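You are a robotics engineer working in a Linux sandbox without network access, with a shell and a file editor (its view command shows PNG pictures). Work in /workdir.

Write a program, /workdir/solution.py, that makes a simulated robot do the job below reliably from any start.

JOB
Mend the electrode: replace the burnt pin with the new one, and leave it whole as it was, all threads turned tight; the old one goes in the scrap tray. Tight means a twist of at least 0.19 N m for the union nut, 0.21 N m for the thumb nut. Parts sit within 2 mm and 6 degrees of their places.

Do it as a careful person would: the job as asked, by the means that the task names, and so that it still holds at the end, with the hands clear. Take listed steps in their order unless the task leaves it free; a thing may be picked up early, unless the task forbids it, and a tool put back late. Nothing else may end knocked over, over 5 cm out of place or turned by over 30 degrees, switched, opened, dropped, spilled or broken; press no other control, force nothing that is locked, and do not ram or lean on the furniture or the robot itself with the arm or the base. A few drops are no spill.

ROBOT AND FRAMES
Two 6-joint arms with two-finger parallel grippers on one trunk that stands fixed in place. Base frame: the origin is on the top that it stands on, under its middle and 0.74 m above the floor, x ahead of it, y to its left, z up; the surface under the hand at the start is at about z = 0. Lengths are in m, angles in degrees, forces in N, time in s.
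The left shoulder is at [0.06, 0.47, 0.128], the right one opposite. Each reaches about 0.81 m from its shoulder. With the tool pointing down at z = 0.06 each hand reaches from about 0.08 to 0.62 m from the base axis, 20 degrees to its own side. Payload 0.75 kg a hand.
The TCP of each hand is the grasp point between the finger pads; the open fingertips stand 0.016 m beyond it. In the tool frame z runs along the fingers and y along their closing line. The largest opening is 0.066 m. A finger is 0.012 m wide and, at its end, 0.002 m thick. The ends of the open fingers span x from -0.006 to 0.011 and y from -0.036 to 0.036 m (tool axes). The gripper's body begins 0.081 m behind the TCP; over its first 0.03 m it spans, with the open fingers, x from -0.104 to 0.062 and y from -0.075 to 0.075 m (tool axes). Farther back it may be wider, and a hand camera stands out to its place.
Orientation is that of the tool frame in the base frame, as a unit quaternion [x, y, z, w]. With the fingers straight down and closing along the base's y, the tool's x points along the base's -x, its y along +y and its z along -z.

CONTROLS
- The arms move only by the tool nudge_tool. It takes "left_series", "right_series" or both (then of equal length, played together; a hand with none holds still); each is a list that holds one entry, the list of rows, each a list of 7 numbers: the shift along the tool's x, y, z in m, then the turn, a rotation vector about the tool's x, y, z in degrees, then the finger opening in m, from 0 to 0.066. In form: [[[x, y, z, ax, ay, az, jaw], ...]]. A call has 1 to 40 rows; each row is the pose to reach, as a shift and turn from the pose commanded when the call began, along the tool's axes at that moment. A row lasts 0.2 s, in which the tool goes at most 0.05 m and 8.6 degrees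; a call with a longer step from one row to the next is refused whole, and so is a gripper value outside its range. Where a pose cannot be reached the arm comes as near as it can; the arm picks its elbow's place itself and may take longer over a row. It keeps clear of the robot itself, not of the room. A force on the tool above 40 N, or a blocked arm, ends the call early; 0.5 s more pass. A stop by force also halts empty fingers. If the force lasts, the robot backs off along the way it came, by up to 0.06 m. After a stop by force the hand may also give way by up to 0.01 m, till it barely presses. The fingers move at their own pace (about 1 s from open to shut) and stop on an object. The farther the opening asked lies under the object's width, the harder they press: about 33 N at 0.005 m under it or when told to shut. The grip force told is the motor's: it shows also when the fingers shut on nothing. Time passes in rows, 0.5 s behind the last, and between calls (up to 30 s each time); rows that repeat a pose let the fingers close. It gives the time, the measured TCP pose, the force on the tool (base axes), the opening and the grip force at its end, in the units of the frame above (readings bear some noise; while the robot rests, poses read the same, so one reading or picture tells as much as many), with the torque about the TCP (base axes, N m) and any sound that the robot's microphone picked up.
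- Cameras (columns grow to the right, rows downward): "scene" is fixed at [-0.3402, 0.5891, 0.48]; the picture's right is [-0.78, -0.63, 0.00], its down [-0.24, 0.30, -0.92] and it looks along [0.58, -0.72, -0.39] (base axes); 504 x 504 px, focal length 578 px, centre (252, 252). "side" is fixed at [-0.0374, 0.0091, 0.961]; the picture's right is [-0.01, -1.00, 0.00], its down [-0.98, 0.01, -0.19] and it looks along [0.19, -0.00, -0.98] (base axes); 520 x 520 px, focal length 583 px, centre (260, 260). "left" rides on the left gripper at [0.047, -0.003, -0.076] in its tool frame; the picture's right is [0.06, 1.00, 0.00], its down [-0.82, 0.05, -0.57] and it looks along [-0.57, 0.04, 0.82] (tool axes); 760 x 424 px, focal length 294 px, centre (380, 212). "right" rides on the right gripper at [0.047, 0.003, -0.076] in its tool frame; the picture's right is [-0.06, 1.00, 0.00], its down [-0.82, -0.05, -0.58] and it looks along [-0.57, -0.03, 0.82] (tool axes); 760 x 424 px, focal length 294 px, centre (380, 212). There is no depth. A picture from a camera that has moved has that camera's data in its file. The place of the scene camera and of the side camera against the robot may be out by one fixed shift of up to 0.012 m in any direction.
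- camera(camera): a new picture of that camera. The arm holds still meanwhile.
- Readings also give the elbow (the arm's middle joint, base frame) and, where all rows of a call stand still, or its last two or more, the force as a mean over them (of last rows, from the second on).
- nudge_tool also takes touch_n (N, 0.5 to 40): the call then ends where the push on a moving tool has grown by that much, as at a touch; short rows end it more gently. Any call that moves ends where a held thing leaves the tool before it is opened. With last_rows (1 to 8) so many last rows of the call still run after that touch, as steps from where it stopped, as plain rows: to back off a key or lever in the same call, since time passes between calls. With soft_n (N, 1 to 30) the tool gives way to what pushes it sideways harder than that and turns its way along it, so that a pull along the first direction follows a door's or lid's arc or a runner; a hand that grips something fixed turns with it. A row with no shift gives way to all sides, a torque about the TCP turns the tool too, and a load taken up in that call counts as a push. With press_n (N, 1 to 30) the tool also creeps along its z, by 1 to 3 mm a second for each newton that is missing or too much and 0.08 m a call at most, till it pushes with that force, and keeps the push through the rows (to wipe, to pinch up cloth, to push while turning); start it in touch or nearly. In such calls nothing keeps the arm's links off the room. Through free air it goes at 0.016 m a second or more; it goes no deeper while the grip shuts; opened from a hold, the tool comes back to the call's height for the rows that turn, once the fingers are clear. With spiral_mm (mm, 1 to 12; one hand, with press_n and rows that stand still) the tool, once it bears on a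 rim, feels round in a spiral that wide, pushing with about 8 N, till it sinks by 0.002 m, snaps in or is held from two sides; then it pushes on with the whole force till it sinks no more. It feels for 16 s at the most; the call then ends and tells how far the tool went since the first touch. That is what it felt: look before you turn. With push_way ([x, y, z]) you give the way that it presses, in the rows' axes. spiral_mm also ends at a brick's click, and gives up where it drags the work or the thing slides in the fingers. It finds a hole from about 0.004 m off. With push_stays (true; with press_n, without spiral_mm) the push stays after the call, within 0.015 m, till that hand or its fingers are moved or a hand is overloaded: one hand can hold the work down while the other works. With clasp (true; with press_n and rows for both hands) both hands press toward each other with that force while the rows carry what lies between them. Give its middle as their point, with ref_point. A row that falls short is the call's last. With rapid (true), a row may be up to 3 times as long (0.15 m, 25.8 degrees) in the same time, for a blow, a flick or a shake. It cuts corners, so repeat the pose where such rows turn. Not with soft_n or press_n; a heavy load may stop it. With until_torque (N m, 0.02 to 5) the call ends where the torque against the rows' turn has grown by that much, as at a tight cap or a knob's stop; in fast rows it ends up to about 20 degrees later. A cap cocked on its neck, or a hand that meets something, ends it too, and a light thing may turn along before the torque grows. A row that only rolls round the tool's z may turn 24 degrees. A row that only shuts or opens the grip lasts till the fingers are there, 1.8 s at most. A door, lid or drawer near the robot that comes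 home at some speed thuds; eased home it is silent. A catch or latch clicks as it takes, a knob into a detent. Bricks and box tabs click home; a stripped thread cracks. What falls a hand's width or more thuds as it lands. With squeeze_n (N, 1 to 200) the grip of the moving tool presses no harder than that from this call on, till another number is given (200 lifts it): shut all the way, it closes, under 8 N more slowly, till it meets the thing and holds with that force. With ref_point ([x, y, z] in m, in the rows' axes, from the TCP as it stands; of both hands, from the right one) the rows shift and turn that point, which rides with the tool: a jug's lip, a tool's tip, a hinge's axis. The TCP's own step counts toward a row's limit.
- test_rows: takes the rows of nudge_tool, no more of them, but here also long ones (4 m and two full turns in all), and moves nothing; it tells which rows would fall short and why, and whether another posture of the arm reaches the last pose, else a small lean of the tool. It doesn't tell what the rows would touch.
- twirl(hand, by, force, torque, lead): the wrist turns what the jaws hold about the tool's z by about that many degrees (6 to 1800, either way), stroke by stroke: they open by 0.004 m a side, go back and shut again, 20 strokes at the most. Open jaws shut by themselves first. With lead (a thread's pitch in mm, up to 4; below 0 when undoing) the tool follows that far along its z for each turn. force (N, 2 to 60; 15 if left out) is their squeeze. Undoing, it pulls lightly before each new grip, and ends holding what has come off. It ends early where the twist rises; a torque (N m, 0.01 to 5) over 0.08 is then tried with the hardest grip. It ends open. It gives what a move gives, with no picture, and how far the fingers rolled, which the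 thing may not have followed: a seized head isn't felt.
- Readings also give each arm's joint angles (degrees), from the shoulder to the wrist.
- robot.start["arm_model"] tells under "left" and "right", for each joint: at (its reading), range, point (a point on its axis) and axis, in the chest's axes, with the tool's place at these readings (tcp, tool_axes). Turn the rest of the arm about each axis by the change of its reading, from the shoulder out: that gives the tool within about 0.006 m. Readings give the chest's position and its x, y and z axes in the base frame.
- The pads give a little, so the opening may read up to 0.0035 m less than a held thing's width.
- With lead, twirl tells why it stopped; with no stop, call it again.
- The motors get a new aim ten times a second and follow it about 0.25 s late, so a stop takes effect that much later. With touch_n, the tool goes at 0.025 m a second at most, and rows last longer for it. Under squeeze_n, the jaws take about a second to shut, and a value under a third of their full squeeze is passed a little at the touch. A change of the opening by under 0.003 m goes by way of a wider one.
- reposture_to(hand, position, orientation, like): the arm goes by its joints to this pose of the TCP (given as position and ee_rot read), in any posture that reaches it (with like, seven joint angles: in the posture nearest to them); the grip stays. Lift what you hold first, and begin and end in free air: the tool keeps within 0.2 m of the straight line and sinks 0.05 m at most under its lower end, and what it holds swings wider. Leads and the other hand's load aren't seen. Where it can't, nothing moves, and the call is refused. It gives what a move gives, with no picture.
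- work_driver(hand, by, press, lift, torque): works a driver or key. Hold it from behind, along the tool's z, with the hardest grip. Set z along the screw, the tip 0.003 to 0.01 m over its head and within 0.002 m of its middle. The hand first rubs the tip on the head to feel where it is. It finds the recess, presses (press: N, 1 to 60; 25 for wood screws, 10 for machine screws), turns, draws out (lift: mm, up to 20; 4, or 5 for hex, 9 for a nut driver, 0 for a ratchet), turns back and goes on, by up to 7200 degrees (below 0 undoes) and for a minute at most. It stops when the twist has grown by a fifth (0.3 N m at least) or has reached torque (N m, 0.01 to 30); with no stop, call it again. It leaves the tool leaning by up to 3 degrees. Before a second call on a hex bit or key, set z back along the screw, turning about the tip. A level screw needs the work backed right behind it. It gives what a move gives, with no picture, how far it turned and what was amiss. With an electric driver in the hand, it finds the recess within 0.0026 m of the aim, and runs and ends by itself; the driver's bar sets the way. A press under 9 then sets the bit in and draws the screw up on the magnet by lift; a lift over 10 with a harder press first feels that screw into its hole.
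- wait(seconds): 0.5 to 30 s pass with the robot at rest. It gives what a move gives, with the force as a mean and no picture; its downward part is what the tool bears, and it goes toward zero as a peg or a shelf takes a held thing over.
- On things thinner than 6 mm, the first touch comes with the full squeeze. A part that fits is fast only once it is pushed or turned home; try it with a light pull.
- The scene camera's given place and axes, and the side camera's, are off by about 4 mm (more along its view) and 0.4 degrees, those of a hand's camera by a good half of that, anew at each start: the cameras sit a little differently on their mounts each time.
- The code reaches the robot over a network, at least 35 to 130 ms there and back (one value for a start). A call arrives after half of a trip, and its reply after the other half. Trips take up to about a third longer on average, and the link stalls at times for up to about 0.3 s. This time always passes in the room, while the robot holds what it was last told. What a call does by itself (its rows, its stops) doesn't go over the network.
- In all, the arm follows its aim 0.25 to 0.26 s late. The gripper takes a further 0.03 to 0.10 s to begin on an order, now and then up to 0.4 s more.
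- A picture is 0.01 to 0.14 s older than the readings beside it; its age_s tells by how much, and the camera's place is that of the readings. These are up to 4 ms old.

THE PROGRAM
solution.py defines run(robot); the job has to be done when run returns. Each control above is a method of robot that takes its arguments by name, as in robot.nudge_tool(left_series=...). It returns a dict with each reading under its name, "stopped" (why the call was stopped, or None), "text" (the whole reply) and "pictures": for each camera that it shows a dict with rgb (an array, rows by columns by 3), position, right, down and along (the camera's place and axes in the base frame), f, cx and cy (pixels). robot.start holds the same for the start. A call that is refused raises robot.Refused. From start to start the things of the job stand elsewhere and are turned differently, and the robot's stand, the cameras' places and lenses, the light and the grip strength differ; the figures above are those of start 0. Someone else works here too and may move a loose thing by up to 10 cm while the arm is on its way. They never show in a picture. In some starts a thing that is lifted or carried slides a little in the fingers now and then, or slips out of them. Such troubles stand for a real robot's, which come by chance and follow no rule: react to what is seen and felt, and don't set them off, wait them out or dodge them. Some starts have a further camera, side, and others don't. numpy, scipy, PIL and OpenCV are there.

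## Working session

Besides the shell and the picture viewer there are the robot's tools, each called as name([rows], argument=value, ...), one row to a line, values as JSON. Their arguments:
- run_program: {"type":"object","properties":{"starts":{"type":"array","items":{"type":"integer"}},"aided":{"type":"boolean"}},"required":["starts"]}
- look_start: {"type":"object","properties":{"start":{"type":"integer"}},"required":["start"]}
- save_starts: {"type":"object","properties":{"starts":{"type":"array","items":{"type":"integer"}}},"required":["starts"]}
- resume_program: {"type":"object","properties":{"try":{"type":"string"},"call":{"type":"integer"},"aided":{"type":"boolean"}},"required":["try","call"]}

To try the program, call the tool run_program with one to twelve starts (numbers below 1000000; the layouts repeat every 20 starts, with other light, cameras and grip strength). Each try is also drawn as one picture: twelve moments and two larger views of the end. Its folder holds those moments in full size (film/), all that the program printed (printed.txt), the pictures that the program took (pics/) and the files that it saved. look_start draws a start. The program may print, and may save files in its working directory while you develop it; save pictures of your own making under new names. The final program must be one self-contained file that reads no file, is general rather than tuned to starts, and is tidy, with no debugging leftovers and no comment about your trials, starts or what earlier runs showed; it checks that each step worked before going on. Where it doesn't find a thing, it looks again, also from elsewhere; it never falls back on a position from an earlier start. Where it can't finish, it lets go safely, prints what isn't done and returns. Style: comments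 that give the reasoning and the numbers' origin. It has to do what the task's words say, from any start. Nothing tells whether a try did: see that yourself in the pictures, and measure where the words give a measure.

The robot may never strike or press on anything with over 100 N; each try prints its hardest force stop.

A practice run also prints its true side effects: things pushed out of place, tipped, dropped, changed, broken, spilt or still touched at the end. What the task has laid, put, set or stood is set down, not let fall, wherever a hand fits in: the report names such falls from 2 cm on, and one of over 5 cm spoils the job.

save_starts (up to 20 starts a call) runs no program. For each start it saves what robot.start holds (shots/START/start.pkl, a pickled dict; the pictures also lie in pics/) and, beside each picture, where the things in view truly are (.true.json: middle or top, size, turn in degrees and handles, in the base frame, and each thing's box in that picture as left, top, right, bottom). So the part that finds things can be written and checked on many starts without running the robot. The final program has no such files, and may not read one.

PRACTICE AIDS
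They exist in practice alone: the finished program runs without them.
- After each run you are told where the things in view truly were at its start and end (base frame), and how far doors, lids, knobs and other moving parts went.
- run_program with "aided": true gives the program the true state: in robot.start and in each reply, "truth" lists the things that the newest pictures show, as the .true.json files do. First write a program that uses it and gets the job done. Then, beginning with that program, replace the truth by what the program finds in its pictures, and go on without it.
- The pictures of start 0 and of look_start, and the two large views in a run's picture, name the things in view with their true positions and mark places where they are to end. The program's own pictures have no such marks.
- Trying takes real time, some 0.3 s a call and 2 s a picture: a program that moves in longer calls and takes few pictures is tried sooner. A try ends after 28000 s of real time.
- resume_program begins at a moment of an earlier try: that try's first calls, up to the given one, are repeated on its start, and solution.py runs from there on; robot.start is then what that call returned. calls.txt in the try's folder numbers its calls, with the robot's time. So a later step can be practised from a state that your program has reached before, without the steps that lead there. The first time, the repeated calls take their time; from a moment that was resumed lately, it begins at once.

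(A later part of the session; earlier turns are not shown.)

run_program(starts=[3,8,17,4,15,10], aided=true)

```text
start 3: the program ran to its end; ended at 196 s after 73 calls; force stops 0; side effects: none; picture: runs/019_start3/film.png
truly, at the start (base frame, m): new pin middle [0.21, -0.19, 0.037], turned -90.0 degrees; copper electrode face middle [0.15, 0.0, 0.074], turned -90.0 degrees; spatter guard middle [0.15, 0.0, 0.077], turned -90.0 degrees; union nut middle [0.15, 0.0, 0.061], turned -90.0 degrees; thumb nut middle [0.15, 0.058, 0.091], turned -90.0 degrees; thumb nut middle [0.15, -0.058, 0.091], turned -90.0 degrees; burnt pin middle [0.15, 0.0, 0.073], turned -90.0 degrees; scrap tray top [0.21, 0.26, 0.004], turned -87.0 degrees; leaflet middle [0.424, -0.037, 0.133], turned -103.0 degrees; scrap tray middle [0.21, 0.26, 0.014], turned -87.0 degrees
truly, at the end (base frame, m): new pin middle [0.21, -0.19, 0.037], turned -90.0 degrees; copper electrode face middle [0.15, 0.0, 0.074], turned -90.0 degrees; spatter guard middle [0.15, 0.0, 0.077], turned -90.0 degrees; union nut middle [0.15, 0.0, 0.061], turned -90.0 degrees; thumb nut middle [0.11, 0.142, 0.009], turned 159.0 degrees; thumb nut middle [0.15, -0.058, 0.091], turned -90.0 degrees; burnt pin middle [0.15, 0.0, 0.073], turned -90.0 degrees; scrap tray top [0.21, 0.26, 0.004], turned -87.0 degrees; scrap tray middle [0.21, 0.26, 0.014], turned -87.0 degrees; leaflet middle [0.424, -0.037, 0.133], turned -103.0 degrees
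4 retries; 1 searches; <run_path>.Trouble: gave up on the thumb nut | real 337 cpu 28

start 8: the program ran to its end; ended at 552 s after 221 calls; force stops 0; side effects: none; picture: runs/019_start8/film.png
truly, at the start (base frame, m): new pin middle [0.09, 0.19, 0.037], turned 90.0 degrees; copper electrode face middle [0.15, 0.0, 0.074], turned 90.0 degrees; spatter guard middle [0.15, 0.0, 0.077], turned 90.0 degrees; union nut middle [0.15, 0.0, 0.061], turned 90.0 degrees; thumb nut middle [0.15, -0.058, 0.091], turned 90.0 degrees; thumb nut middle [0.15, 0.058, 0.091], turned 90.0 degrees; burnt pin middle [0.15, 0.0, 0.073], turned 90.0 degrees; scrap tray top [0.09, -0.26, 0.004], turned 93.0 degrees; scrap tray middle [0.09, -0.26, 0.014], turned 93.0 degrees
truly, at the end (base frame, m): new pin middle [0.09, 0.19, 0.037], turned 90.0 degrees; copper electrode face middle [0.15, 0.0, 0.074], turned 90.0 degrees; spatter guard middle [0.241, 0.001, 0.005], turned 90.0 degrees; union nut middle [0.15, 0.0, 0.061], turned 90.0 degrees; thumb nut middle [0.186, -0.249, 0.009], turned -113.0 degrees; thumb nut middle [0.191, 0.139, 0.009], turned 133.0 degrees; burnt pin middle [0.15, 0.0, 0.073], turned 90.0 degrees; scrap tray top [0.09, -0.26, 0.004], turned 93.0 degrees; scrap tray middle [0.09, -0.26, 0.014], turned 93.0 degrees; leaflet middle [-0.184, -0.017, 0.133], turned 82.0 degrees
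6 retries; 5 searches; <run_path>.Trouble: gave up on the spatter guard | real 916 cpu 57

start 17: the program ran to its end; ended at 778 s after 307 calls; force stops 0; side effects: none; picture: runs/019_start17/film.png
truly, at the start (base frame, m): new pin middle [0.04, 0.19, 0.037], turned 90.0 degrees; copper electrode face middle [0.1, 0.0, 0.074], turned 90.0 degrees; spatter guard middle [0.1, 0.0, 0.077], turned 90.0 degrees; union nut middle [0.1, 0.0, 0.061], turned 90.0 degrees; thumb nut middle [0.1, -0.058, 0.091], turned 90.0 degrees; thumb nut middle [0.1, 0.058, 0.091], turned 90.0 degrees; burnt pin middle [0.1, 0.0, 0.073], turned 90.0 degrees; scrap tray top [0.04, -0.26, 0.004], turned 93.0 degrees; scrap tray middle [0.04, -0.26, 0.014], turned 93.0 degrees
truly, at the end (base frame, m): new pin middle [0.04, 0.19, 0.037], turned 90.0 degrees; copper electrode face middle [0.1, 0.0, 0.074], turned 91.0 degrees; spatter guard middle [0.242, 0.008, 0.005], turned 90.0 degrees; union nut middle [0.057, 0.155, 0.018], turned 55.0 degrees; thumb nut middle [0.142, -0.142, 0.009], turned 14.0 degrees; thumb nut middle [0.143, 0.139, 0.009], turned 42.0 degrees; burnt pin middle [0.1, 0.0, 0.073], turned 90.0 degrees; scrap tray top [0.04, -0.26, 0.004], turned 93.0 degrees; scrap tray middle [0.04, -0.26, 0.014], turned 93.0 degrees
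8 retries; 7 searches; <run_path>.Trouble: gave up on the union nut | real 1247 cpu 62

start 4: the program ran to its end; ended at 851 s after 303 calls; force stops 0; side effects: nutel nut on the floor; picture: runs/019_start4/film.png
truly, at the start (base frame, m): new pin middle [0.21, -0.19, 0.037], turned -90.0 degrees; copper electrode face middle [0.15, 0.0, 0.074], turned -90.0 degrees; spatter guard middle [0.15, 0.0, 0.077], turned -90.0 degrees; union nut middle [0.15, 0.0, 0.061], turned -90.0 degrees; thumb nut middle [0.15, 0.058, 0.091], turned -90.0 degrees; thumb nut middle [0.15, -0.058, 0.091], turned -90.0 degrees; burnt pin middle [0.15, 0.0, 0.073], turned -90.0 degrees; scrap tray top [0.21, 0.26, 0.004], turned -87.0 degrees; leaflet middle [0.396, -0.038, 0.133], turned -91.0 degrees; scrap tray middle [0.21, 0.26, 0.014], turned -87.0 degrees
truly, at the end (base frame, m): new pin middle [0.21, -0.19, 0.037], turned -90.0 degrees; copper electrode face middle [0.15, 0.0, 0.074], turned -90.0 degrees; spatter guard middle [0.15, 0.0, 0.077], turned -90.0 degrees; union nut middle [0.15, 0.0, 0.061], turned -90.0 degrees; thumb nut middle [0.171, 0.149, 0.009], turned 108.0 degrees; thumb nut middle [-1.521, 0.61, -0.726], turned 129.0 degrees; burnt pin middle [0.15, 0.0, 0.073], turned -90.0 degrees; scrap tray top [0.211, 0.268, 0.004], turned -87.0 degrees; scrap tray middle [0.211, 0.268, 0.014], turned -87.0 degrees; leaflet middle [0.396, -0.038, 0.133], turned -91.0 degrees
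5 retries; 6 searches; <run_path>.Trouble: gave up on the thumb nut | real 1287 cpu 99

start 15: the program ran to its end; ended at 204 s after 76 calls; force stops 0; side effects: none; picture: runs/019_start15/film.png
truly, at the start (base frame, m): new pin middle [0.21, -0.19, 0.037], turned -90.0 degrees; copper electrode face middle [0.15, 0.0, 0.074], turned -90.0 degrees; spatter guard middle [0.15, 0.0, 0.077], turned -90.0 degrees; union nut middle [0.15, 0.0, 0.061], turned -90.0 degrees; thumb nut middle [0.15, 0.058, 0.091], turned -90.0 degrees; thumb nut middle [0.15, -0.058, 0.091], turned -90.0 degrees; burnt pin middle [0.15, 0.0, 0.073], turned -90.0 degrees; scrap tray top [0.152, 0.156, 0.004], turned -14.0 degrees; leaflet middle [0.461, -0.028, 0.133], turned -75.0 degrees; scrap tray middle [0.152, 0.156, 0.014], turned -14.0 degrees
truly, at the end (base frame, m): new pin middle [0.21, -0.19, 0.037], turned -90.0 degrees; copper electrode face middle [0.15, 0.0, 0.074], turned -90.0 degrees; spatter guard middle [0.15, 0.0, 0.077], turned -90.0 degrees; union nut middle [0.15, 0.0, 0.061], turned -90.0 degrees; thumb nut middle [0.293, 0.046, 0.009], turned 4.0 degrees; thumb nut middle [0.15, -0.058, 0.091], turned -90.0 degrees; burnt pin middle [0.15, 0.0, 0.073], turned -90.0 degrees; scrap tray top [0.152, 0.156, 0.004], turned -14.0 degrees; leaflet middle [0.461, -0.028, 0.133], turned -75.0 degrees; scrap tray middle [0.152, 0.156, 0.014], turned -14.0 degrees
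4 retries; 1 searches; <run_path>.Trouble: gave up on the thumb nut | real 321 cpu 27

start 10: the program ran to its end; ended at 505 s after 195 calls; force stops 0; side effects: none; picture: runs/019_start10/film.png
truly, at the start (base frame, m): new pin middle [0.21, -0.19, 0.037], turned -90.0 degrees; copper electrode face middle [0.15, 0.0, 0.074], turned -90.0 degrees; spatter guard middle [0.15, 0.0, 0.077], turned -90.0 degrees; union nut middle [0.15, 0.0, 0.061], turned -90.0 degrees; thumb nut middle [0.15, 0.058, 0.091], turned -90.0 degrees; thumb nut middle [0.15, -0.058, 0.091], turned -90.0 degrees; burnt pin middle [0.15, 0.0, 0.073], turned -90.0 degrees; scrap tray top [0.21, 0.26, 0.004], turned -87.0 degrees; leaflet middle [0.43, -0.092, 0.133], turned -74.0 degrees; scrap tray middle [0.21, 0.26, 0.014], turned -87.0 degrees
truly, at the end (base frame, m): new pin middle [0.21, -0.19, 0.037], turned -90.0 degrees; copper electrode face middle [0.15, 0.0, 0.074], turned -90.0 degrees; spatter guard middle [0.15, 0.0, 0.077], turned -90.0 degrees; union nut middle [0.15, 0.0, 0.061], turned -90.0 degrees; thumb nut middle [0.224, 0.139, 0.009], turned 12.0 degrees; thumb nut middle [-0.019, -0.317, 0.009], turned 0.0 degrees; burnt pin middle [0.15, 0.0, 0.073], turned -90.0 degrees; scrap tray top [0.212, 0.285, 0.004], turned -97.0 degrees; scrap tray middle [0.212, 0.285, 0.014], turned -97.0 degrees
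5 retries; 3 searches; <run_path>.Trouble: gave up on the thumb nut | real 802 cpu 37
```

```bash
cd /workdir/runs; for s in 3 15 10 4 8 17; do echo "--- $s"; grep -E "DROP|SEARCH|inspect|STAND|stood|trying|closed|STOPPED.*(blocked|above)|measure False" 019_start$s/dev.txt | grep -v "dropped\|SEARCH" | sed 's/; trying again//; s/ at / /; s/  */ /g' | cut -c1-150 | head -24; done
```

```text
--- 3
50 138s closed left thumb nut 26.2 yaw 1 lean 0 belly [ 2.3 -0. 6.6]
53 147s DROP thumb nut [186.5 121.2 85.8] tilt 0.5 err [ 0.5 -0.8 0.8] true tilt 1 yaw -143.0
64 170s inspect True [108.9 141.6 9.1] thumb nut [109.6 141.3 10.7] tilt 178.3 err [-0.4 -0.7 1.7] true tilt 180 yaw 159.0
66 174s STAND_UP thumb nut [109.9 141.7 10.8] tilt 178.6 err [-0.1 -0.3 1.8] true tilt 180 yaw 159.0
the left arm does not reach [0.1 0.1 0.1]
69 182s STAND_UP thumb nut [109.8 141.4 10.6] tilt 178.7 err [-0.2 -0.6 1.6] true tilt 180 yaw 159.0
the left arm does not reach [0.1 0.1 0.1]
72 190s STAND_UP thumb nut [109.7 141.3 10.6] tilt 178.5 err [-0.3 -0.7 1.6] true tilt 180 yaw 159.0
the left arm does not reach [0.1 0.1 0.1]
--- 15
51 146s closed left thumb nut 26.7 yaw 1 lean 0 belly [3.5 0. 6.7]
54 153s DROP thumb nut [159. 58. 122.1] tilt 0.7 err [0. 0. 0.1] true tilt 1 yaw -163.0
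61 166s inspect False [150. 58. 91.] 
67 182s inspect True [293.3 46.2 8.6] thumb nut [293. 46.5 9.2] tilt 178.3 err [-0. 0.5 0.2] true tilt 180 yaw 4.0
69 185s STAND_UP thumb nut [293.1 46.5 9.5] tilt 178.2 err [0.1 0.5 0.5] true tilt 180 yaw 4.0
the left arm does not reach [0.3 0. 0.1]
72 192s STAND_UP thumb nut [293.3 46.7 9.6] tilt 178.3 err [0.3 0.7 0.6] true tilt 180 yaw 4.0
the left arm does not reach [0.3 0. 0.1]
75 199s STAND_UP thumb nut [293. 46.7 9.7] tilt 178.4 err [0. 0.7 0.7] true tilt 180 yaw 4.0
the left arm does not reach [0.3 0. 0.1]
--- 10
48 141s closed left thumb nut 26.6 yaw 0 lean 0 belly [2.3 0. 6.9]
51 150s DROP thumb nut [165.5 80.6 117.6] tilt 0.7 err [0.5 0.6 0.6] true tilt 1 yaw -158.0
60 167s inspect True [214.3 143.6 13.5] thumb nut [213.6 143.2 15.1] tilt 89.5 err [-0.4 1.2 1.1] true tilt 90 yaw 155.0
62 170s STAND_UP thumb nut [213.7 143.1 15.2] tilt 89.2 err [-0.3 1.1 1.2] true tilt 90 yaw 155.0
65 183s closed left thumb nut 27.0 yaw 65 lean 5 belly [ 3.1 0. 11.2]
71 202s stood thumb nut [208.5 145.5 11.4] tilt 50.7 err [-14.5 3.5 2.4] true tilt 0 yaw 11.0
73 207s measure False 0.12 144 thumb nut [208.5 145.5 11.4] tilt 50.7 err [-14.5 3.5 2.4] true tilt 0 yaw 11.0 moved [0. 0. 0.]
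79 221s inspect True [222.2 142.8 8.8] thumb nut [221.9 142.5 9.6] tilt 0.8 err [-1.1 0.5 0.6] true tilt 0 yaw 11.0
87 238s closed left thumb nut 26.4 yaw 0 lean 0 belly [ 3.5 -0. 6.6]
129 350s closed right thumb nut 26.4 yaw 1 lean 0 belly [3.2 0. 7.9]
132 357s DROP thumb nut [146. -66.6 119.6] tilt 0.8 err [1. 0.4 0.6] true tilt 1 yaw -163.0
139 370s inspect False [150. -58. 91.] 
167 449s inspect True [ -21.8 -319. 11.6] thumb nut [ -22.2 -316.1 15.1] tilt 46.8 err [-3.2 1.9 2.1] true tilt 48 yaw -62.0
169 452s STAND_UP thumb nut [ -22. -316. 15.1] tilt 46.7 err [-3. 2. 2.1] true tilt 48 yaw -62.0
175 467s closed right thumb nut 27.0 yaw 7 lean 15 belly [ 3. 0. 10.5]
183 483s stood thumb nut [ -21.8 -314.4 9.9] tilt 0.3 err [-2.8 2.6 0.9] true tilt 0 yaw 0.0
184 STOPPED stopped in row 17 (right hand): the arm was blocked (arm near the robot's body); the comma
the right arm was stopped on its way: stopped in row 17 (right hand): the arm was blocked (arm near the robot's body); the commanded pose is now the m
the fingers do not get down to the thumb nut
the fingers do not get down to the thumb nut
--- 4
55 146s closed left thumb nut 27.0 yaw 1 lean 0 belly [2.5 0. 7.6]
58 154s DROP thumb nut [156.6 69.4 120.4] tilt 0.3 err [0.6 0.4 0.4] true tilt 0 yaw -167.0
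65 166s inspect False [150. 58. 91.] 
71 182s inspect True [227.7 124.6 9.1] thumb nut [228.4 124.9 9.9] tilt 179.0 err [0.4 0.9 0.9] true tilt 180 yaw 130.0
73 185s STAND_UP thumb nut [228.5 125. 10.3] tilt 179.0 err [0.5 1. 1.3] true tilt 180 yaw 130.0
78 200s closed left thumb nut 26.6 yaw -90 lean 45 belly [ 4.2 -0. 12.4]
85 227s stood thumb nut [202.9 138.7 10.2] tilt 179.3 err [0.9 0.7 1.2] true tilt 180 yaw 131.0
87 232s STAND_UP thumb nut [201.8 138.4 10.4] tilt 179.5 err [-0.2 0.4 1.4] true tilt 180 yaw 131.0
90 243s closed left thumb nut 26.6 yaw -90 lean 40 belly [ 4. -0. 12.4]
98 271s stood thumb nut [202.4 138.6 10.6] tilt 179.4 err [0.4 0.6 1.6] true tilt 180 yaw 132.0
100 275s STAND_UP thumb nut [201.8 138.4 10.5] tilt 179.4 err [-0.2 0.4 1.5] true tilt 180 yaw 132.0
108 294s closed left thumb nut 26.6 yaw -90 lean 40 belly [ 4.7 -0. 11.8]
115 326s stood thumb nut [180. 112.1 15.9] tilt 99.3 err [-2. -3.9 1.9] true tilt 90 yaw 35.0
117 334s measure False 0.40 182 thumb nut [180. 112.1 15.9] tilt 99.3 err [-2. -3.9 1.9] true tilt 90 yaw 35.0 moved [0. 0. 0.]
123 349s inspect True [181.6 116.5 13.6] thumb nut [181.9 116.4 14.6] tilt 89.8 err [-0.1 0.4 0.6] true tilt 90 yaw 35.0
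125 353s STAND_UP thumb nut [182. 116.2 14.7] tilt 89.3 err [-0. 0.2 0.7] true tilt 90 yaw 35.0
130 368s closed left thumb nut 26.2 yaw 122 lean 15 belly [ 2.9 0. 11.8]
138 393s stood thumb nut [181.4 127.7 14.4] tilt 60.4 err [ 9.4 -15.3 5.4] true tilt 0 yaw 77.0
140 400s measure False 0.12 153 thumb nut [181.4 127.7 14.4] tilt 60.4 err [ 9.4 -15.3 5.4] true tilt 0 yaw 77.0 moved [0. 0. 0.]
146 414s inspect True [171.6 143.1 8.6] thumb nut [171.7 142.9 9.7] tilt 1.3 err [-0.3 -0.1 0.7] true tilt 0 yaw 77.0
153 431s closed left thumb nut 26.2 yaw 30 lean 0 belly [2.9 0. 6.7]
199 548s closed right thumb nut 26.6 yaw 1 lean 0 belly [3.2 0. 5.3]
202 556s DROP thumb nut [133.5 -94.2 111.4] tilt 0.2 err [-0.5 -0.2 0.4] true tilt 0 yaw -151.0
the thumb nut is nowhere to be seen
--- 8
47 131s closed right thumb nut 26.6 yaw 1 lean 0 belly [ 2.3 -0. 5.3]
50 139s DROP thumb nut [168.6 -93.6 107.5] tilt 0.1 err [0.6 0.4 0.5] true tilt 0 yaw -8.0
59 157s inspect True [ 180.1 -252.6 13.2] thumb nut [ 179.4 -251.3 15. ] tilt 88.8 err [-0.6 -0.3 1. ] true tilt 90 yaw 14.0
61 159s STAND_UP thumb nut [ 179.2 -251.1 15.1] tilt 89.5 err [-0.8 -0.1 1.1] true tilt 90 yaw 14.0
66 171s closed right thumb nut 26.6 yaw 106 lean 45 belly [ 2.6 0. 11.2]
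72 188s stood thumb nut [ 185.3 -249.1 9.5] tilt 4.8 err [-1.7 -0.1 0.5] true tilt 0 yaw -114.0
77 198s closed right thumb nut 26.6 yaw 0 lean 0 belly [3.6 0. 7.5]
119 308s closed left thumb nut 26.4 yaw 0 lean 0 belly [3.2 0. 6. ]
122 316s DROP thumb nut [189.4 139. 85.2] tilt 0.4 err [ 0.4 -0. 1.2] true tilt 1 yaw 41.0
131 335s inspect True [180.5 111.5 9.3] thumb nut [181. 112.2 10. ] tilt 179.9 err [-0. 0.2 1. ] true tilt 180 yaw -82.0
133 339s STAND_UP thumb nut [181.1 112.1 10.2] tilt 179.8 err [0.1 0.1 1.2] true tilt 180 yaw -82.0
141 357s closed left thumb nut 26.6 yaw -120 lean 45 belly [ 4.5 0. 11.9]
150 388s stood thumb nut [165.6 121.8 15.6] tilt 99.9 err [-0.4 -4.2 1.6] true tilt 90 yaw 114.0
152 395s measure False 0.37 181 thumb nut [165.6 121.8 15.6] tilt 99.9 err [-0.4 -4.2 1.6] true tilt 90 yaw 114.0 moved [0. 0. 0.]
158 408s inspect True [165.6 126.6 13.3] thumb nut [166.1 126.9 14.1] tilt 89.5 err [0.1 0.9 0.1] true tilt 90 yaw 114.0
160 412s STAND_UP thumb nut [166. 126.5 14.1] tilt 89.3 err [-0. 0.5 0.1] true tilt 90 yaw 114.0
165 426s closed left thumb nut 26.4 yaw 25 lean 10 belly [ 2.8 0. 11.2]
171 444s stood thumb nut [169.4 133.5 12.9] tilt 55.9 err [-13.6 -0.5 3.9] true tilt 0 yaw 133.0
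173 450s measure False 0.07 141 thumb nut [169.4 133.5 12.9] tilt 55.9 err [-13.6 -0.5 3.9] true tilt 0 yaw 133.0 moved [0. 0. 0.]
179 464s inspect True [182.4 133.9 8.3] thumb nut [182.6 133.7 9.3] tilt 0.6 err [-0.4 -0.3 0.3] true tilt 0 yaw 133.0
183 476s closed left thumb nut 26.4 yaw 30 lean 0 belly [ 2.6 -0. 6.7]
201 511s closed left spatter guard 49.1 yaw -88 lean 0 belly [ 2.9 -0. 12.4]
203 517s DROP spatter guard [241.1 2.8 79.6] tilt 0.2 err [0.1 0.8 0.6] true tilt 0 yaw 90.0
212 536s inspect True [240.8 1.6 3.4] spatter guard [241. 1.4 3.9] tilt 0.5 err [-0. 0.4 -1.1] true tilt 0 yaw 90.0
--- 17
50 132s closed right thumb nut 26.4 yaw 2 lean 0 belly [2.6 0. 7.6]
53 141s DROP thumb nut [ 130.5 -123.3 82.5] tilt 0.1 err [ 0.5 -0.3 0.5] true tilt 0 yaw -12.0
62 160s inspect True [144.5 -94.2 21. ] thumb nut [146.9 -94.8 13. ] tilt 8.4 err [-1.1 1.2 -2. ] true tilt 145 yaw -35.0
64 165s measure False 0.51 134 thumb nut [146.9 -94.8 13. ] tilt 8.4 err [-1.1 1.2 -2. ] true tilt 145 yaw -35.0 moved [0. 0. 0.]
70 180s inspect True [144.6 -94.9 18.6] thumb nut [147. -94.6 12.8] tilt 9.1 err [-1. 1.4 -2.2] true tilt 145 yaw -35.0
72 185s measure False 0.50 133 thumb nut [147. -94.6 12.8] tilt 9.1 err [-1. 1.4 -2.2] true tilt 145 yaw -35.0 moved [0. 0. 0.]
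78 200s inspect True [146.6 -93.2 13.1] thumb nut [146.8 -93.2 11.4] tilt 34.2 err [-1.2 2.8 -3.6] true tilt 145 yaw -35.0
the thumb nut cannot be made out
81 208s STAND_UP thumb nut [147.1 -93.2 10.9] tilt 34.1 err [-0.9 2.8 -4.1] true tilt 145 yaw -35.0
87 225s closed right thumb nut 26.4 yaw -88 lean 35 belly [ 3.6 0. 11.6]
93 239s stood thumb nut [ 144.7 -131.6 8.1] tilt 0.3 err [-0.3 0.4 -0.9] true tilt 180 yaw 14.0
102 252s closed right thumb nut 26.4 yaw -29 lean 0 belly [1.4 0. 7.9]
145 363s closed left thumb nut 26.4 yaw 0 lean 0 belly [3.2 0. 5.7]
148 372s DROP thumb nut [132.5 139.1 25.4] tilt 0.2 err [ 0.5 -0.9 0.4] true tilt 0 yaw 50.0
157 389s inspect True [139.9 133.5 8.6] thumb nut [140.5 133.4 9.2] tilt 0.2 err [ 0.5 -0.6 0.2] true tilt 0 yaw 41.0
161 402s closed left thumb nut 26.4 yaw 30 lean 0 belly [3.1 0. 5.8]
178 435s closed left spatter guard 49.2 yaw -90 lean 0 belly [ 3.4 0. 12.7]
180 440s DROP spatter guard [114.7 0. 127.4] tilt 0.4 err [0.7 0. 0.4] true tilt 0 yaw 90.0
187 456s inspect False [100. 0. 76.8] 
194 476s inspect True [240.4 -40. 3.8] spatter guard [239.7 -41.1 3.7] tilt 1.6 err [-0.3 -1.1 -1.3] true tilt 0 yaw 104.0
204 500s closed left spatter guard 49.2 yaw -76 lean 0 belly [ 2.5 0. 11.1]
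234 570s closed left union nut 41.3 yaw 0 lean 0 belly [ 3.4 -0. 11.3]
242 588s DROP union nut [ 15.2 117.6 86.4] tilt 1.0 err [-0.8 -0.4 1.4] true tilt 1 yaw -53.0
253 614s inspect True [55.6 95.2 17.5] union nut [55.5 91.8 19.9] tilt 13.2 err [-0.5 -0.2 1.9] true tilt 29 yaw -44.0
```

```bash
cd /workdir; ls; ls dev; wc -l dev/p*.py; ls runs | tail -20
```

```text
dev
pics
runs
shots
solution.py
start0
a1.py
a10.py
a11.py
a2.py
a3.py
a4.py
a4b.py
a5.py
a6.py
a7.py
a8.py
a9.py
base0.py
build.py
bundle.py
dbg.py
e1.py
e2.py
hooks.py
hs.py
kin.py
lag.py
lag2.py
lag3.py
lag4.py
lag5.py
lib.py
m0.py
m1.py
m2.py
m3.py
m4.py
m5.py
m6.py
mont.py
o1.py
o2.py
o3.py
o4.py
p1_geom.py
p2_vis.py
p3_arm.py
p4_things.py
p5_scene.py
p6_job.py
pl.py
pv.py
s1.py
t_drop.py
t_rows.py
vis.py
   83 dev/p1_geom.py
  300 dev/p2_vis.py
  302 dev/p3_arm.py
  169 dev/p4_things.py
  351 dev/p5_scene.py
  441 dev/p6_job.py
   10 dev/pl.py
    7 dev/pv.py
 1663 total
013_start1
013_start14
013_start2
013_start9
014_start14
015_start14
016_start14
017_start1
018_start1
018_start12
018_start14
018_start2
018_start5
018_start9
019_start10
019_start15
019_start17
019_start3
019_start4
019_start8
```

```bash
cd /workdir; cat dev/p1_geom.py dev/p2_vis.py
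```

```text
import copy
import itertools

import cv2
import numpy as np
from scipy.spatial import cKDTree
from scipy.spatial.transform import Rotation

MM = 0.001
DEG = np.pi / 180
UP = np.array([0.0, 0.0, 1.0])


# ---------------------------------------------------------------- rigid motions (4 x 4 matrices)

def pose(p=(0, 0, 0), rot=None):
    T = np.eye(4)
    T[:3, 3] = p
    if rot is not None:
        T[:3, :3] = rot
    return T


def turn(vector):
    return cv2.Rodrigues(np.array(vector, float))[0]


def inv(T):
    return pose(-T[:3, :3].T @ T[:3, 3], T[:3, :3].T)


def apply(T, points):
    return points @ T[:3, :3].T + T[:3, 3]


def twist(x):
    """The motion given by a shift x[:3] and a rotation vector x[3:]."""
    return pose(x[:3], turn(x[3:]))


def untwist(T):
    return np.r_[T[:3, 3], Rotation.from_matrix(T[:3, :3]).as_rotvec()]


def adjoint(T):
    """Takes a small twist in T's own axes to the same twist in the axes that T is given in."""
    rot = T[:3, :3]
    return np.block([[rot, np.cross(T[:3, 3], rot.T).T], [np.zeros((3, 3)), rot]])


def upright(p, yaw=0.0):
    return pose(p, turn([0, 0, yaw]))


def fingers_down(p, yaw):
    """Tool pose with the fingers straight down; at yaw 0 they close along the base's y."""
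    return pose(p, turn([0, 0, yaw]) @ np.diag([-1.0, 1.0, -1.0]))


def raised(T, height):
    return pose(height * UP) @ T


def tilt_of(T):
    return np.arccos(np.clip(T[2, 2], -1, 1))


def yaw_of(T):
    """The yaw of an upright part or of a tool with the fingers down: both go by their y axis."""
    return np.arctan2(-T[0, 1], T[1, 1])


def wrap(angle, period=2 * np.pi):
    return (angle + period / 2) % period - period / 2


def spread(shift_mm, turn_deg, of=np.eye(4)):
    """Covariance of a twist of the pose `of`, from standard deviations (one or three of each kind)
    along the axes that the pose is given in."""
    axes = adjoint(pose(rot=of[:3, :3]))
    return axes.T @ np.diag(np.r_[np.ones(3) * shift_mm * MM, np.ones(3) * turn_deg * DEG] ** 2) @ axes


# ---------------------------------------------------------------- shapes and their edges

class Solid:
    """An upright piece of a thing, given in mm: a rectangle `core` (half sizes) rounded by r, so a
    disc where there is no core. `edges` names those that show well in a picture: t(op rim),
    b(ottom rim), s(ide outline of a round piece), h(ole rims on top), u(nderside hole rims)."""

    def __init__(self, z0, z1, r, edges, core=(0, 0), at=(0, 0), holes=(), r_top=None, hollow=False):
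        self.z0, self.z1, self.r, self.edges, self.hollow = z0 * MM, z1 * MM, r * MM, edges, hollow
        self.r_top = self.r if r_top is None else r_top * MM
        self.core, self.at = np.array(core) * MM, np.array(at) * MM
        self.holes = [np.array(hole) * MM for hole in holes]

    def moved(self, shift):
        twin = copy.copy(self)
        twin.at, twin.z0, twin.z1 = self.at + shift[:2], self.z0 + shift[2], self.z1 + shift[2]
        return twin

    def radius(self, z):
        return self.r + (self.r_top - self.r) * (z - self.z0) / (self.z1 - self.z0)

    @staticmethod
    def rim(centre, core, r, z, step):
        points, ways = [], []
        for k, corner in enumerate([(1, 1), (-1, 1), (-1, -1), (1, -1)]):
            count = max(1, round(r * np.pi / 2 / step))
            arc = (k + (np.arange(count) + 0.5) / count) * np.pi / 2
            along = np.arange(step / 2, 2 * core[k % 2], step)
            a = np.r_[arc, np.full(len(along), (k + 1) * np.pi / 2)]
            way = np.c_[-np.sin(a), np.cos(a)]
            points.append(centre + core * corner + r * np.c_[np.cos(a), np.sin(a)]
                          + np.r_[0 * arc, along][:, None] * way)
            ways.append(way)
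        points, ways = np.vstack(points), np.vstack(ways)
        return np.c_[points, np.full(len(points), z)], np.c_[ways, np.zeros(len(ways))]

    def edge_points(self, eye, step):
        """Points on the edges, `step` apart, with the edges' directions."""
        if 't' in self.edges:
            yield self.rim(self.at, self.core, self.r_top, self.z1, step)
        if 'b' in self.edges:
            yield self.rim(self.at, self.core, self.r, self.z0, step)
        for kind, z in (('h', self.z1), ('u', self.z0)):
            if kind in self.edges:
                for x, y, r in self.holes:
                    yield self.rim(self.at + [x, y], np.zeros(2), r, z, step)
        to_eye = eye[:2] - self.at
        if 's' in self.edges and np.hypot(*to_eye) > abs(self.radius(eye[2])):
            count = max(1, int((self.z1 - self.z0) / step))
            for side in (1, -1):
                a = np.arctan2(to_eye[1], to_eye[0]) + side * np.arccos(self.radius(eye[2]) / np.hypot(*to_eye))
                out = np.array([np.cos(a), np.sin(a)])
                foot, top = np.r_[self.at + self.r * out, self.z0], np.r_[self.at + self.r_top * out, self.z1]
                yield line_points(foot, top, count)

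    def cloud(self):
        """Points all over the piece, close enough that a finger can't slip between them."""
        levels = np.linspace(self.z0, self.z1, int((self.z1 - self.z0) / 0.012) + 2)
        points = [self.rim(self.at, self.core, self.radius(z), z, 0.004)[0] for z in levels]
        if not self.hollow:
            x, y = np.meshgrid(*(np.linspace(-half, half, int(half / 0.003) + 1) for half in self.core))
            points.append(np.c_[x.ravel(), y.ravel(), np.full(x.size, self.z1)] + [*self.at, 0])
        return np.vstack(points)

    def hides(self, points, eye, grow):
        """Which lines of sight from the points to the eye pass through this piece."""
        if self.hollow:
            return np.zeros(len(points), bool)
        sight = eye - points
        rise = np.where(np.abs(sight[:, 2]) < 1e-9, 1e-9, sight[:, 2])
        ends = (np.array([[self.z0 - grow], [self.z1 + grow]]) - points[:, 2]) / rise
        first, last = np.clip(ends.min(0), 0, 1), np.clip(ends.max(0), 0, 1)
        # The point nearest to the axis is among those tried, so a thin post is not stepped over.
        nearest = ((self.at - points[:, :2]) * sight[:, :2]).sum(1) / ((sight[:, :2] ** 2).sum(1) + 1e-12)
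        t = np.c_[np.linspace(first, last, 7).T, np.clip(nearest, first, last)]
        tried = points[:, None] + t[..., None] * sight[:, None]
        xy = tried[..., :2] - self.at
        out = np.abs(xy) - self.core
        inside = np.linalg.norm(np.maximum(out, 0), axis=2) < self.radius(tried[..., 2]) + grow
        for x, y, r in self.holes:
            inside &= np.linalg.norm(xy - [x, y], axis=2) > r - grow
        return inside.any(1) & (last > first)


def line_points(a, b, count):
    share = (np.arange(count)[:, None] + 0.5) / count
    return a + share * (b - a), np.tile((b - a) / np.linalg.norm(b - a), (count, 1))


class Lines:
    """Straight edges that hide nothing: the outline of the fingers."""

    def __init__(self, ends):
        self.ends = ends
        self.at, self.z1 = np.zeros(2), 0.0

    def edge_points(self, eye, step):
        for a, b in self.ends:
            yield line_points(a, b, int(np.linalg.norm(b - a) / step) + 1)

    def hides(self, points, eye, grow):
        return np.zeros(len(points), bool)


# Three edges of the finger on the tool's +y side, in mm from the middle of its closed tip's plane
# (x, y, z of both ends), triangulated from pictures at several openings: the far edge of its inner
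# face, its tip, and the near edge of its back.
FINGER_EDGES = np.array([[[-2.7, 0.34, 12.0], [-17.77, 4.46, -30.0]],
                         [[-0.35, -0.1, 15.39], [7.15, 0.02, 15.65]],
                         [[9.1, 3.4, 12.0], [15.45, 17.68, -20.0]]]) * MM


def finger_edges(opening):
    return [Lines([(ends + [0, opening / 2, 0]) * [1, side, 1] for ends in FINGER_EDGES for side in (1, -1)])]


# ---------------------------------------------------------------- fitting shapes to a picture

FARTHEST_SLIDE = 48   # px: 9 degrees of the camera's view, more than the hand is ever read wrong


class View:
    """A hand camera's picture with its colour gradients. Poses given to it are in the camera's frame."""

    def __init__(self, picture):
        self.rgb = np.asarray(picture['rgb'])
        self.f = picture['f']
        self.centre = np.array([picture['cx'], picture['cy']]) - 0.5   # pixel 0 spans 0 to 1
        self.size = np.array(self.rgb.shape[1::-1])
        self.blind = np.zeros(self.rgb.shape[:2], np.uint8)
        smooth = cv2.GaussianBlur(self.rgb.astype(np.float32), (0, 0), 0.8)
        grey = smooth.mean(2, keepdims=True)
        # Hue counts double, since shade changes the brightness but not the hue; dividing by the
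        # brightness around makes the gradients the same in any light.
        mixed = grey + 2 * cv2.GaussianBlur(smooth - grey, (0, 0), 0.7)
        gain = 1 / (cv2.GaussianBlur(grey, (0, 0), 2.0)[..., None] + 30) / np.sqrt(3) / 8
        self.gx = cv2.Sobel(mixed, cv2.CV_32F, 1, 0) * gain
        self.gy = cv2.Sobel(mixed, cv2.CV_32F, 0, 1) * gain
        self.edge_maps = None

    def edgy(self, above):
        """The pixels where the colour changes faster than `above`."""
        return (self.gx ** 2 + self.gy ** 2).sum(2) > above ** 2

    def tinted(self, tint):
        """The pixels whose hue lies in the range `tint` (degrees), and that are clearly coloured."""
        hue, saturation, _ = cv2.split(cv2.cvtColor(cv2.blur(self.rgb, (3, 3)) / np.float32(255), cv2.COLOR_RGB2HSV))
        return ((hue - tint[0]) % 360 < tint[1] - tint[0]) & (saturation > 0.38)

    def outline(self, points, grow=0):
        """The pixels inside the hull of the points."""
        mask = np.zeros_like(self.blind)
        points = points[points[:, 2] > 0.01]
        if len(points) > 2:
            hull = cv2.convexHull(np.clip(self.project(points), -3000, 3000).round().astype(np.int32))
            cv2.fillConvexPoly(mask, hull, 1)
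            if grow:
                cv2.polylines(mask, [hull], True, 1, 2 * grow)
        return mask > 0

    def near_edges(self, T, shape, reach):
        """The pixels within `reach` of the shape's edges."""
        mask = np.zeros_like(self.blind)
        u, v = self.project(apply(T, self.visible_edges(T, shape, ())[0])).round().astype(int).T
        mask[v, u] = 1
        return cv2.dilate(mask, np.ones((2 * reach + 1,) * 2)) > 0

    def patches(self, mask, radius, least):
        """The middles of the patches of about that radius (px) that the mask fills by the share `least`."""
        small = cv2.resize((mask & (self.blind == 0)).astype(np.float32), None, fx=0.25, fy=0.25,
                           interpolation=cv2.INTER_AREA)
        filled = cv2.GaussianBlur(small, (0, 0), radius / 6, borderType=cv2.BORDER_CONSTANT)
        side = int(radius / 4) * 2 + 3
        v, u = np.nonzero((filled == cv2.dilate(filled, np.ones((side, side)))) & (filled > least))
        return (np.c_[u, v] * 4 + 1.5)[np.argsort(-filled[v, u])]

    def project(self, points):
        return self.centre + self.f * points[..., :2] / np.maximum(points[..., 2:], 1e-4)

    def shows(self, points):
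        """Which points lie in the picture and not behind the fingers."""
        uv = self.project(points)
        ok = (points[..., 2] > 0.02) & (uv > 2).all(-1) & (uv < self.size - 3).all(-1)
        u, v = np.round(uv[ok]).astype(int).T
        ok[ok] = self.blind[v, u] == 0
        return ok

    def mask_fingers(self, tool, opening):
        """Blinds all beyond each finger's outline, the gripper's dark body included."""
        for side in (1, -1):
            inner, tip, back = (FINGER_EDGES + [0, opening / 2, 0]) * [1, side, 1]
            outline = self.project(apply(tool, np.array(
                [inner[0] + 1.6 * (inner[1] - inner[0]), inner[0], tip[0] - [MM, 0, 0], tip[1] + [MM, 0, 0],
                 back[0], back[1]])))
            outward = np.sign(outline[-1, 0] - outline[3, 0]) * 2000
            corners = np.vstack([outline, outline[-1] + [outward, -0.06 * abs(outward)],
                                 outline[0] + [outward, 500], outline[0] + [0, 500]])
            cv2.fillPoly(self.blind, [np.round(corners).astype(np.int32)], 1)
        self.blind = cv2.dilate(self.blind, np.ones((7, 7), np.uint8))

    def visible_edges(self, T, shape, others):
        """Points about 3 px apart on the edges of `shape` that nothing in `others` (shape, pose) hides."""
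        eye = inv(T)[:3, 3]
        found = [edge for solid in shape for edge in solid.edge_points(
            eye, 3 * np.linalg.norm(eye - [*solid.at, solid.z1]) / self.f)]
        points, ways = (np.vstack(column) for column in zip(*found))
        ok = self.shows(apply(T, points))
        for solids, back, grow in [(shape, np.eye(4), -0.15 * MM)] + [
                (solids, inv(at) @ T, 0.3 * MM) for solids, at in others]:
            for solid in solids:
                ok[ok] = ~solid.hides(apply(back, points[ok]), apply(back, eye), grow)
        return points[ok], ways[ok]

    def linearise(self, T, points, ways):
        """Each point's pixel, the edge's normal there, and how a twist of the thing moves it along that."""
        seen = apply(T, points)
        uv = self.project(seen)
        along = self.project(seen + 1e-4 * ways @ T[:3, :3].T) - uv
        normal = along[:, ::-1] * [1, -1] / (np.linalg.norm(along, axis=1, keepdims=True) + 1e-12)
        rate = self.f / seen[:, 2:] * np.c_[normal, -(normal * seen[:, :2]).sum(1) / seen[:, 2]] @ T[:3, :3]
        return uv, normal, np.c_[rate, np.cross(points, rate)]

    def edges_near(self, uv, normal, reach):
        """Where along each normal the picture has an edge running the right way, and how clear it is."""
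        offsets = np.arange(-reach, reach + 0.01, 0.5)
        at = (uv[:, None] + offsets[None, :, None] * normal[:, None]).astype(np.float32)
        gx, gy = (cv2.remap(g, at[..., 0], at[..., 1], cv2.INTER_CUBIC) for g in (self.gx, self.gy))
        nx, ny = normal[:, 0, None, None], normal[:, 1, None, None]
        across, along = np.linalg.norm(gx * nx + gy * ny, axis=2), np.linalg.norm(gy * nx - gx * ny, axis=2)
        before, here, after = across[:, :-2], across[:, 1:-1], across[:, 2:]
        peak = (here > before) & (here >= after) & (here > 1.8 * along[:, 1:-1])
        where = offsets[1:-1] + peak * 0.25 * (after - before) / np.maximum(2 * here - before - after, 1e-9)
        # Grain and the bench's mottling stay under about 0.012; from 0.05 on an edge is beyond doubt.
        return where, peak * np.clip((here - 0.012) / 0.04, 0, 1) * 1.5 * np.sqrt(here / (here + 0.1))

    def fit(self, expected, doubt, shape, others, start, scales):
        """Draws the shape onto the edges near it, with a reach that shrinks through `scales` (px).
        `doubt` is the covariance of its twist from `expected`."""
        T, prior = start, np.linalg.inv(doubt)
        for scale in scales:
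            points, ways = self.visible_edges(T, shape, others)
            if len(points) < 12:
                return Fit(T)
            uv, normal, J = self.linearise(T, points, ways)
            where, clear = self.edges_near(uv, normal, int(3 * scale + 1))
            pull, x = prior @ untwist(inv(expected) @ T), np.zeros(6)
            for _ in range(5):
                vote = clear * np.exp(-0.5 * ((where - (J @ x)[:, None]) / scale) ** 2)
                goal = (vote * where).sum(1) / (vote.sum(1) + 1e-9)
                hit = vote.sum(1) / (vote.sum(1) + 0.15)
                weight = hit / (6 * scale ** 2)   # neighbours err alike: six points count as one
                information = J.T @ (weight[:, None] * J)
                x = np.linalg.solve(information + prior, J.T @ (weight * goal) - pull)
            T = T @ twist(x)
        return Fit(T, hit.mean(), len(points), information, J.T @ (weight * (goal - J @ x)))

    def slide(self, T, shape, reach, others=()):
        """Slides the shape's outline over the picture by up to `reach` px, to where most of it lies on
        edges. The pose is turned about the camera to match."""
        points, ways = self.visible_edges(T, shape, others)
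        if len(points) < 12:
            return Fit(T)
        uv, normal, _ = self.linearise(T, points, ways)
        if self.edge_maps is None:
            self.edge_maps = []
            for a in np.arange(8) * np.pi / 8:
                across = np.linalg.norm(self.gx * np.cos(a) + self.gy * np.sin(a), axis=2)
                along = np.linalg.norm(self.gy * np.cos(a) - self.gx * np.sin(a), axis=2)
                clear = np.clip((across - 1.5 * along - 0.01) / 0.04, 0, 1).astype(np.float32) * (self.blind == 0)
                clear = cv2.GaussianBlur(cv2.dilate(clear, np.ones((3, 3))), (0, 0), 1.2)
                self.edge_maps.append(np.pad(clear, FARTHEST_SLIDE))
        reach = int(min(reach, FARTHEST_SLIDE))
        bins = np.round(np.arctan2(normal[:, 1], normal[:, 0]) / np.pi * 8).astype(int) % 8
        score = sum(self.edge_maps[k][v - reach:v + reach + 1, u - reach:u + reach + 1]
                    for (u, v), k in zip(np.round(uv).astype(int) + FARTHEST_SLIDE, bins))
        shift = np.array(np.unravel_index(score.argmax(), score.shape))[::-1] - reach
        was, now = self.ray(uv.mean(0)), self.ray(uv.mean(0) + shift)
        return Fit(pose(rot=turn(np.cross(was, now))) @ T, score.max() / len(points), len(points))

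    def match(self, expected, doubt, shape, others, slide=True):
        """Fits the shape; where the doubt is more than the fit can bridge, it is first slid into place."""
        blur = self.f * np.sqrt(np.linalg.eigvalsh(doubt[:3, :3]).max()) / np.linalg.norm(expected[:3, 3])
        start = self.slide(expected, shape, 3 * blur, others).T if slide and blur > 3 else expected
        return self.fit(expected, doubt, shape, others, start, (5, 3, 2, 1.4, 1, 0.7)[0 if blur > 8 else 1:])

    def ray(self, uv):
        way = np.r_[(np.array(uv) - self.centre) / self.f, 1]
        return way / np.linalg.norm(way)


class Fit:
    """A fitted pose, the share of the model's edge points that found an edge, their count, and what
    the picture alone says of the pose (information and pull on its twist)."""

    def __init__(self, T, share=0.0, count=0, information=np.zeros((6, 6)), pull=np.zeros(6)):
        self.T, self.share, self.count, self.information, self.pull = T, share, count, information, pull
        # Of two poses, the better one explains more edges without asking for some that aren't there.
        self.score = count * (share - 0.45)
```

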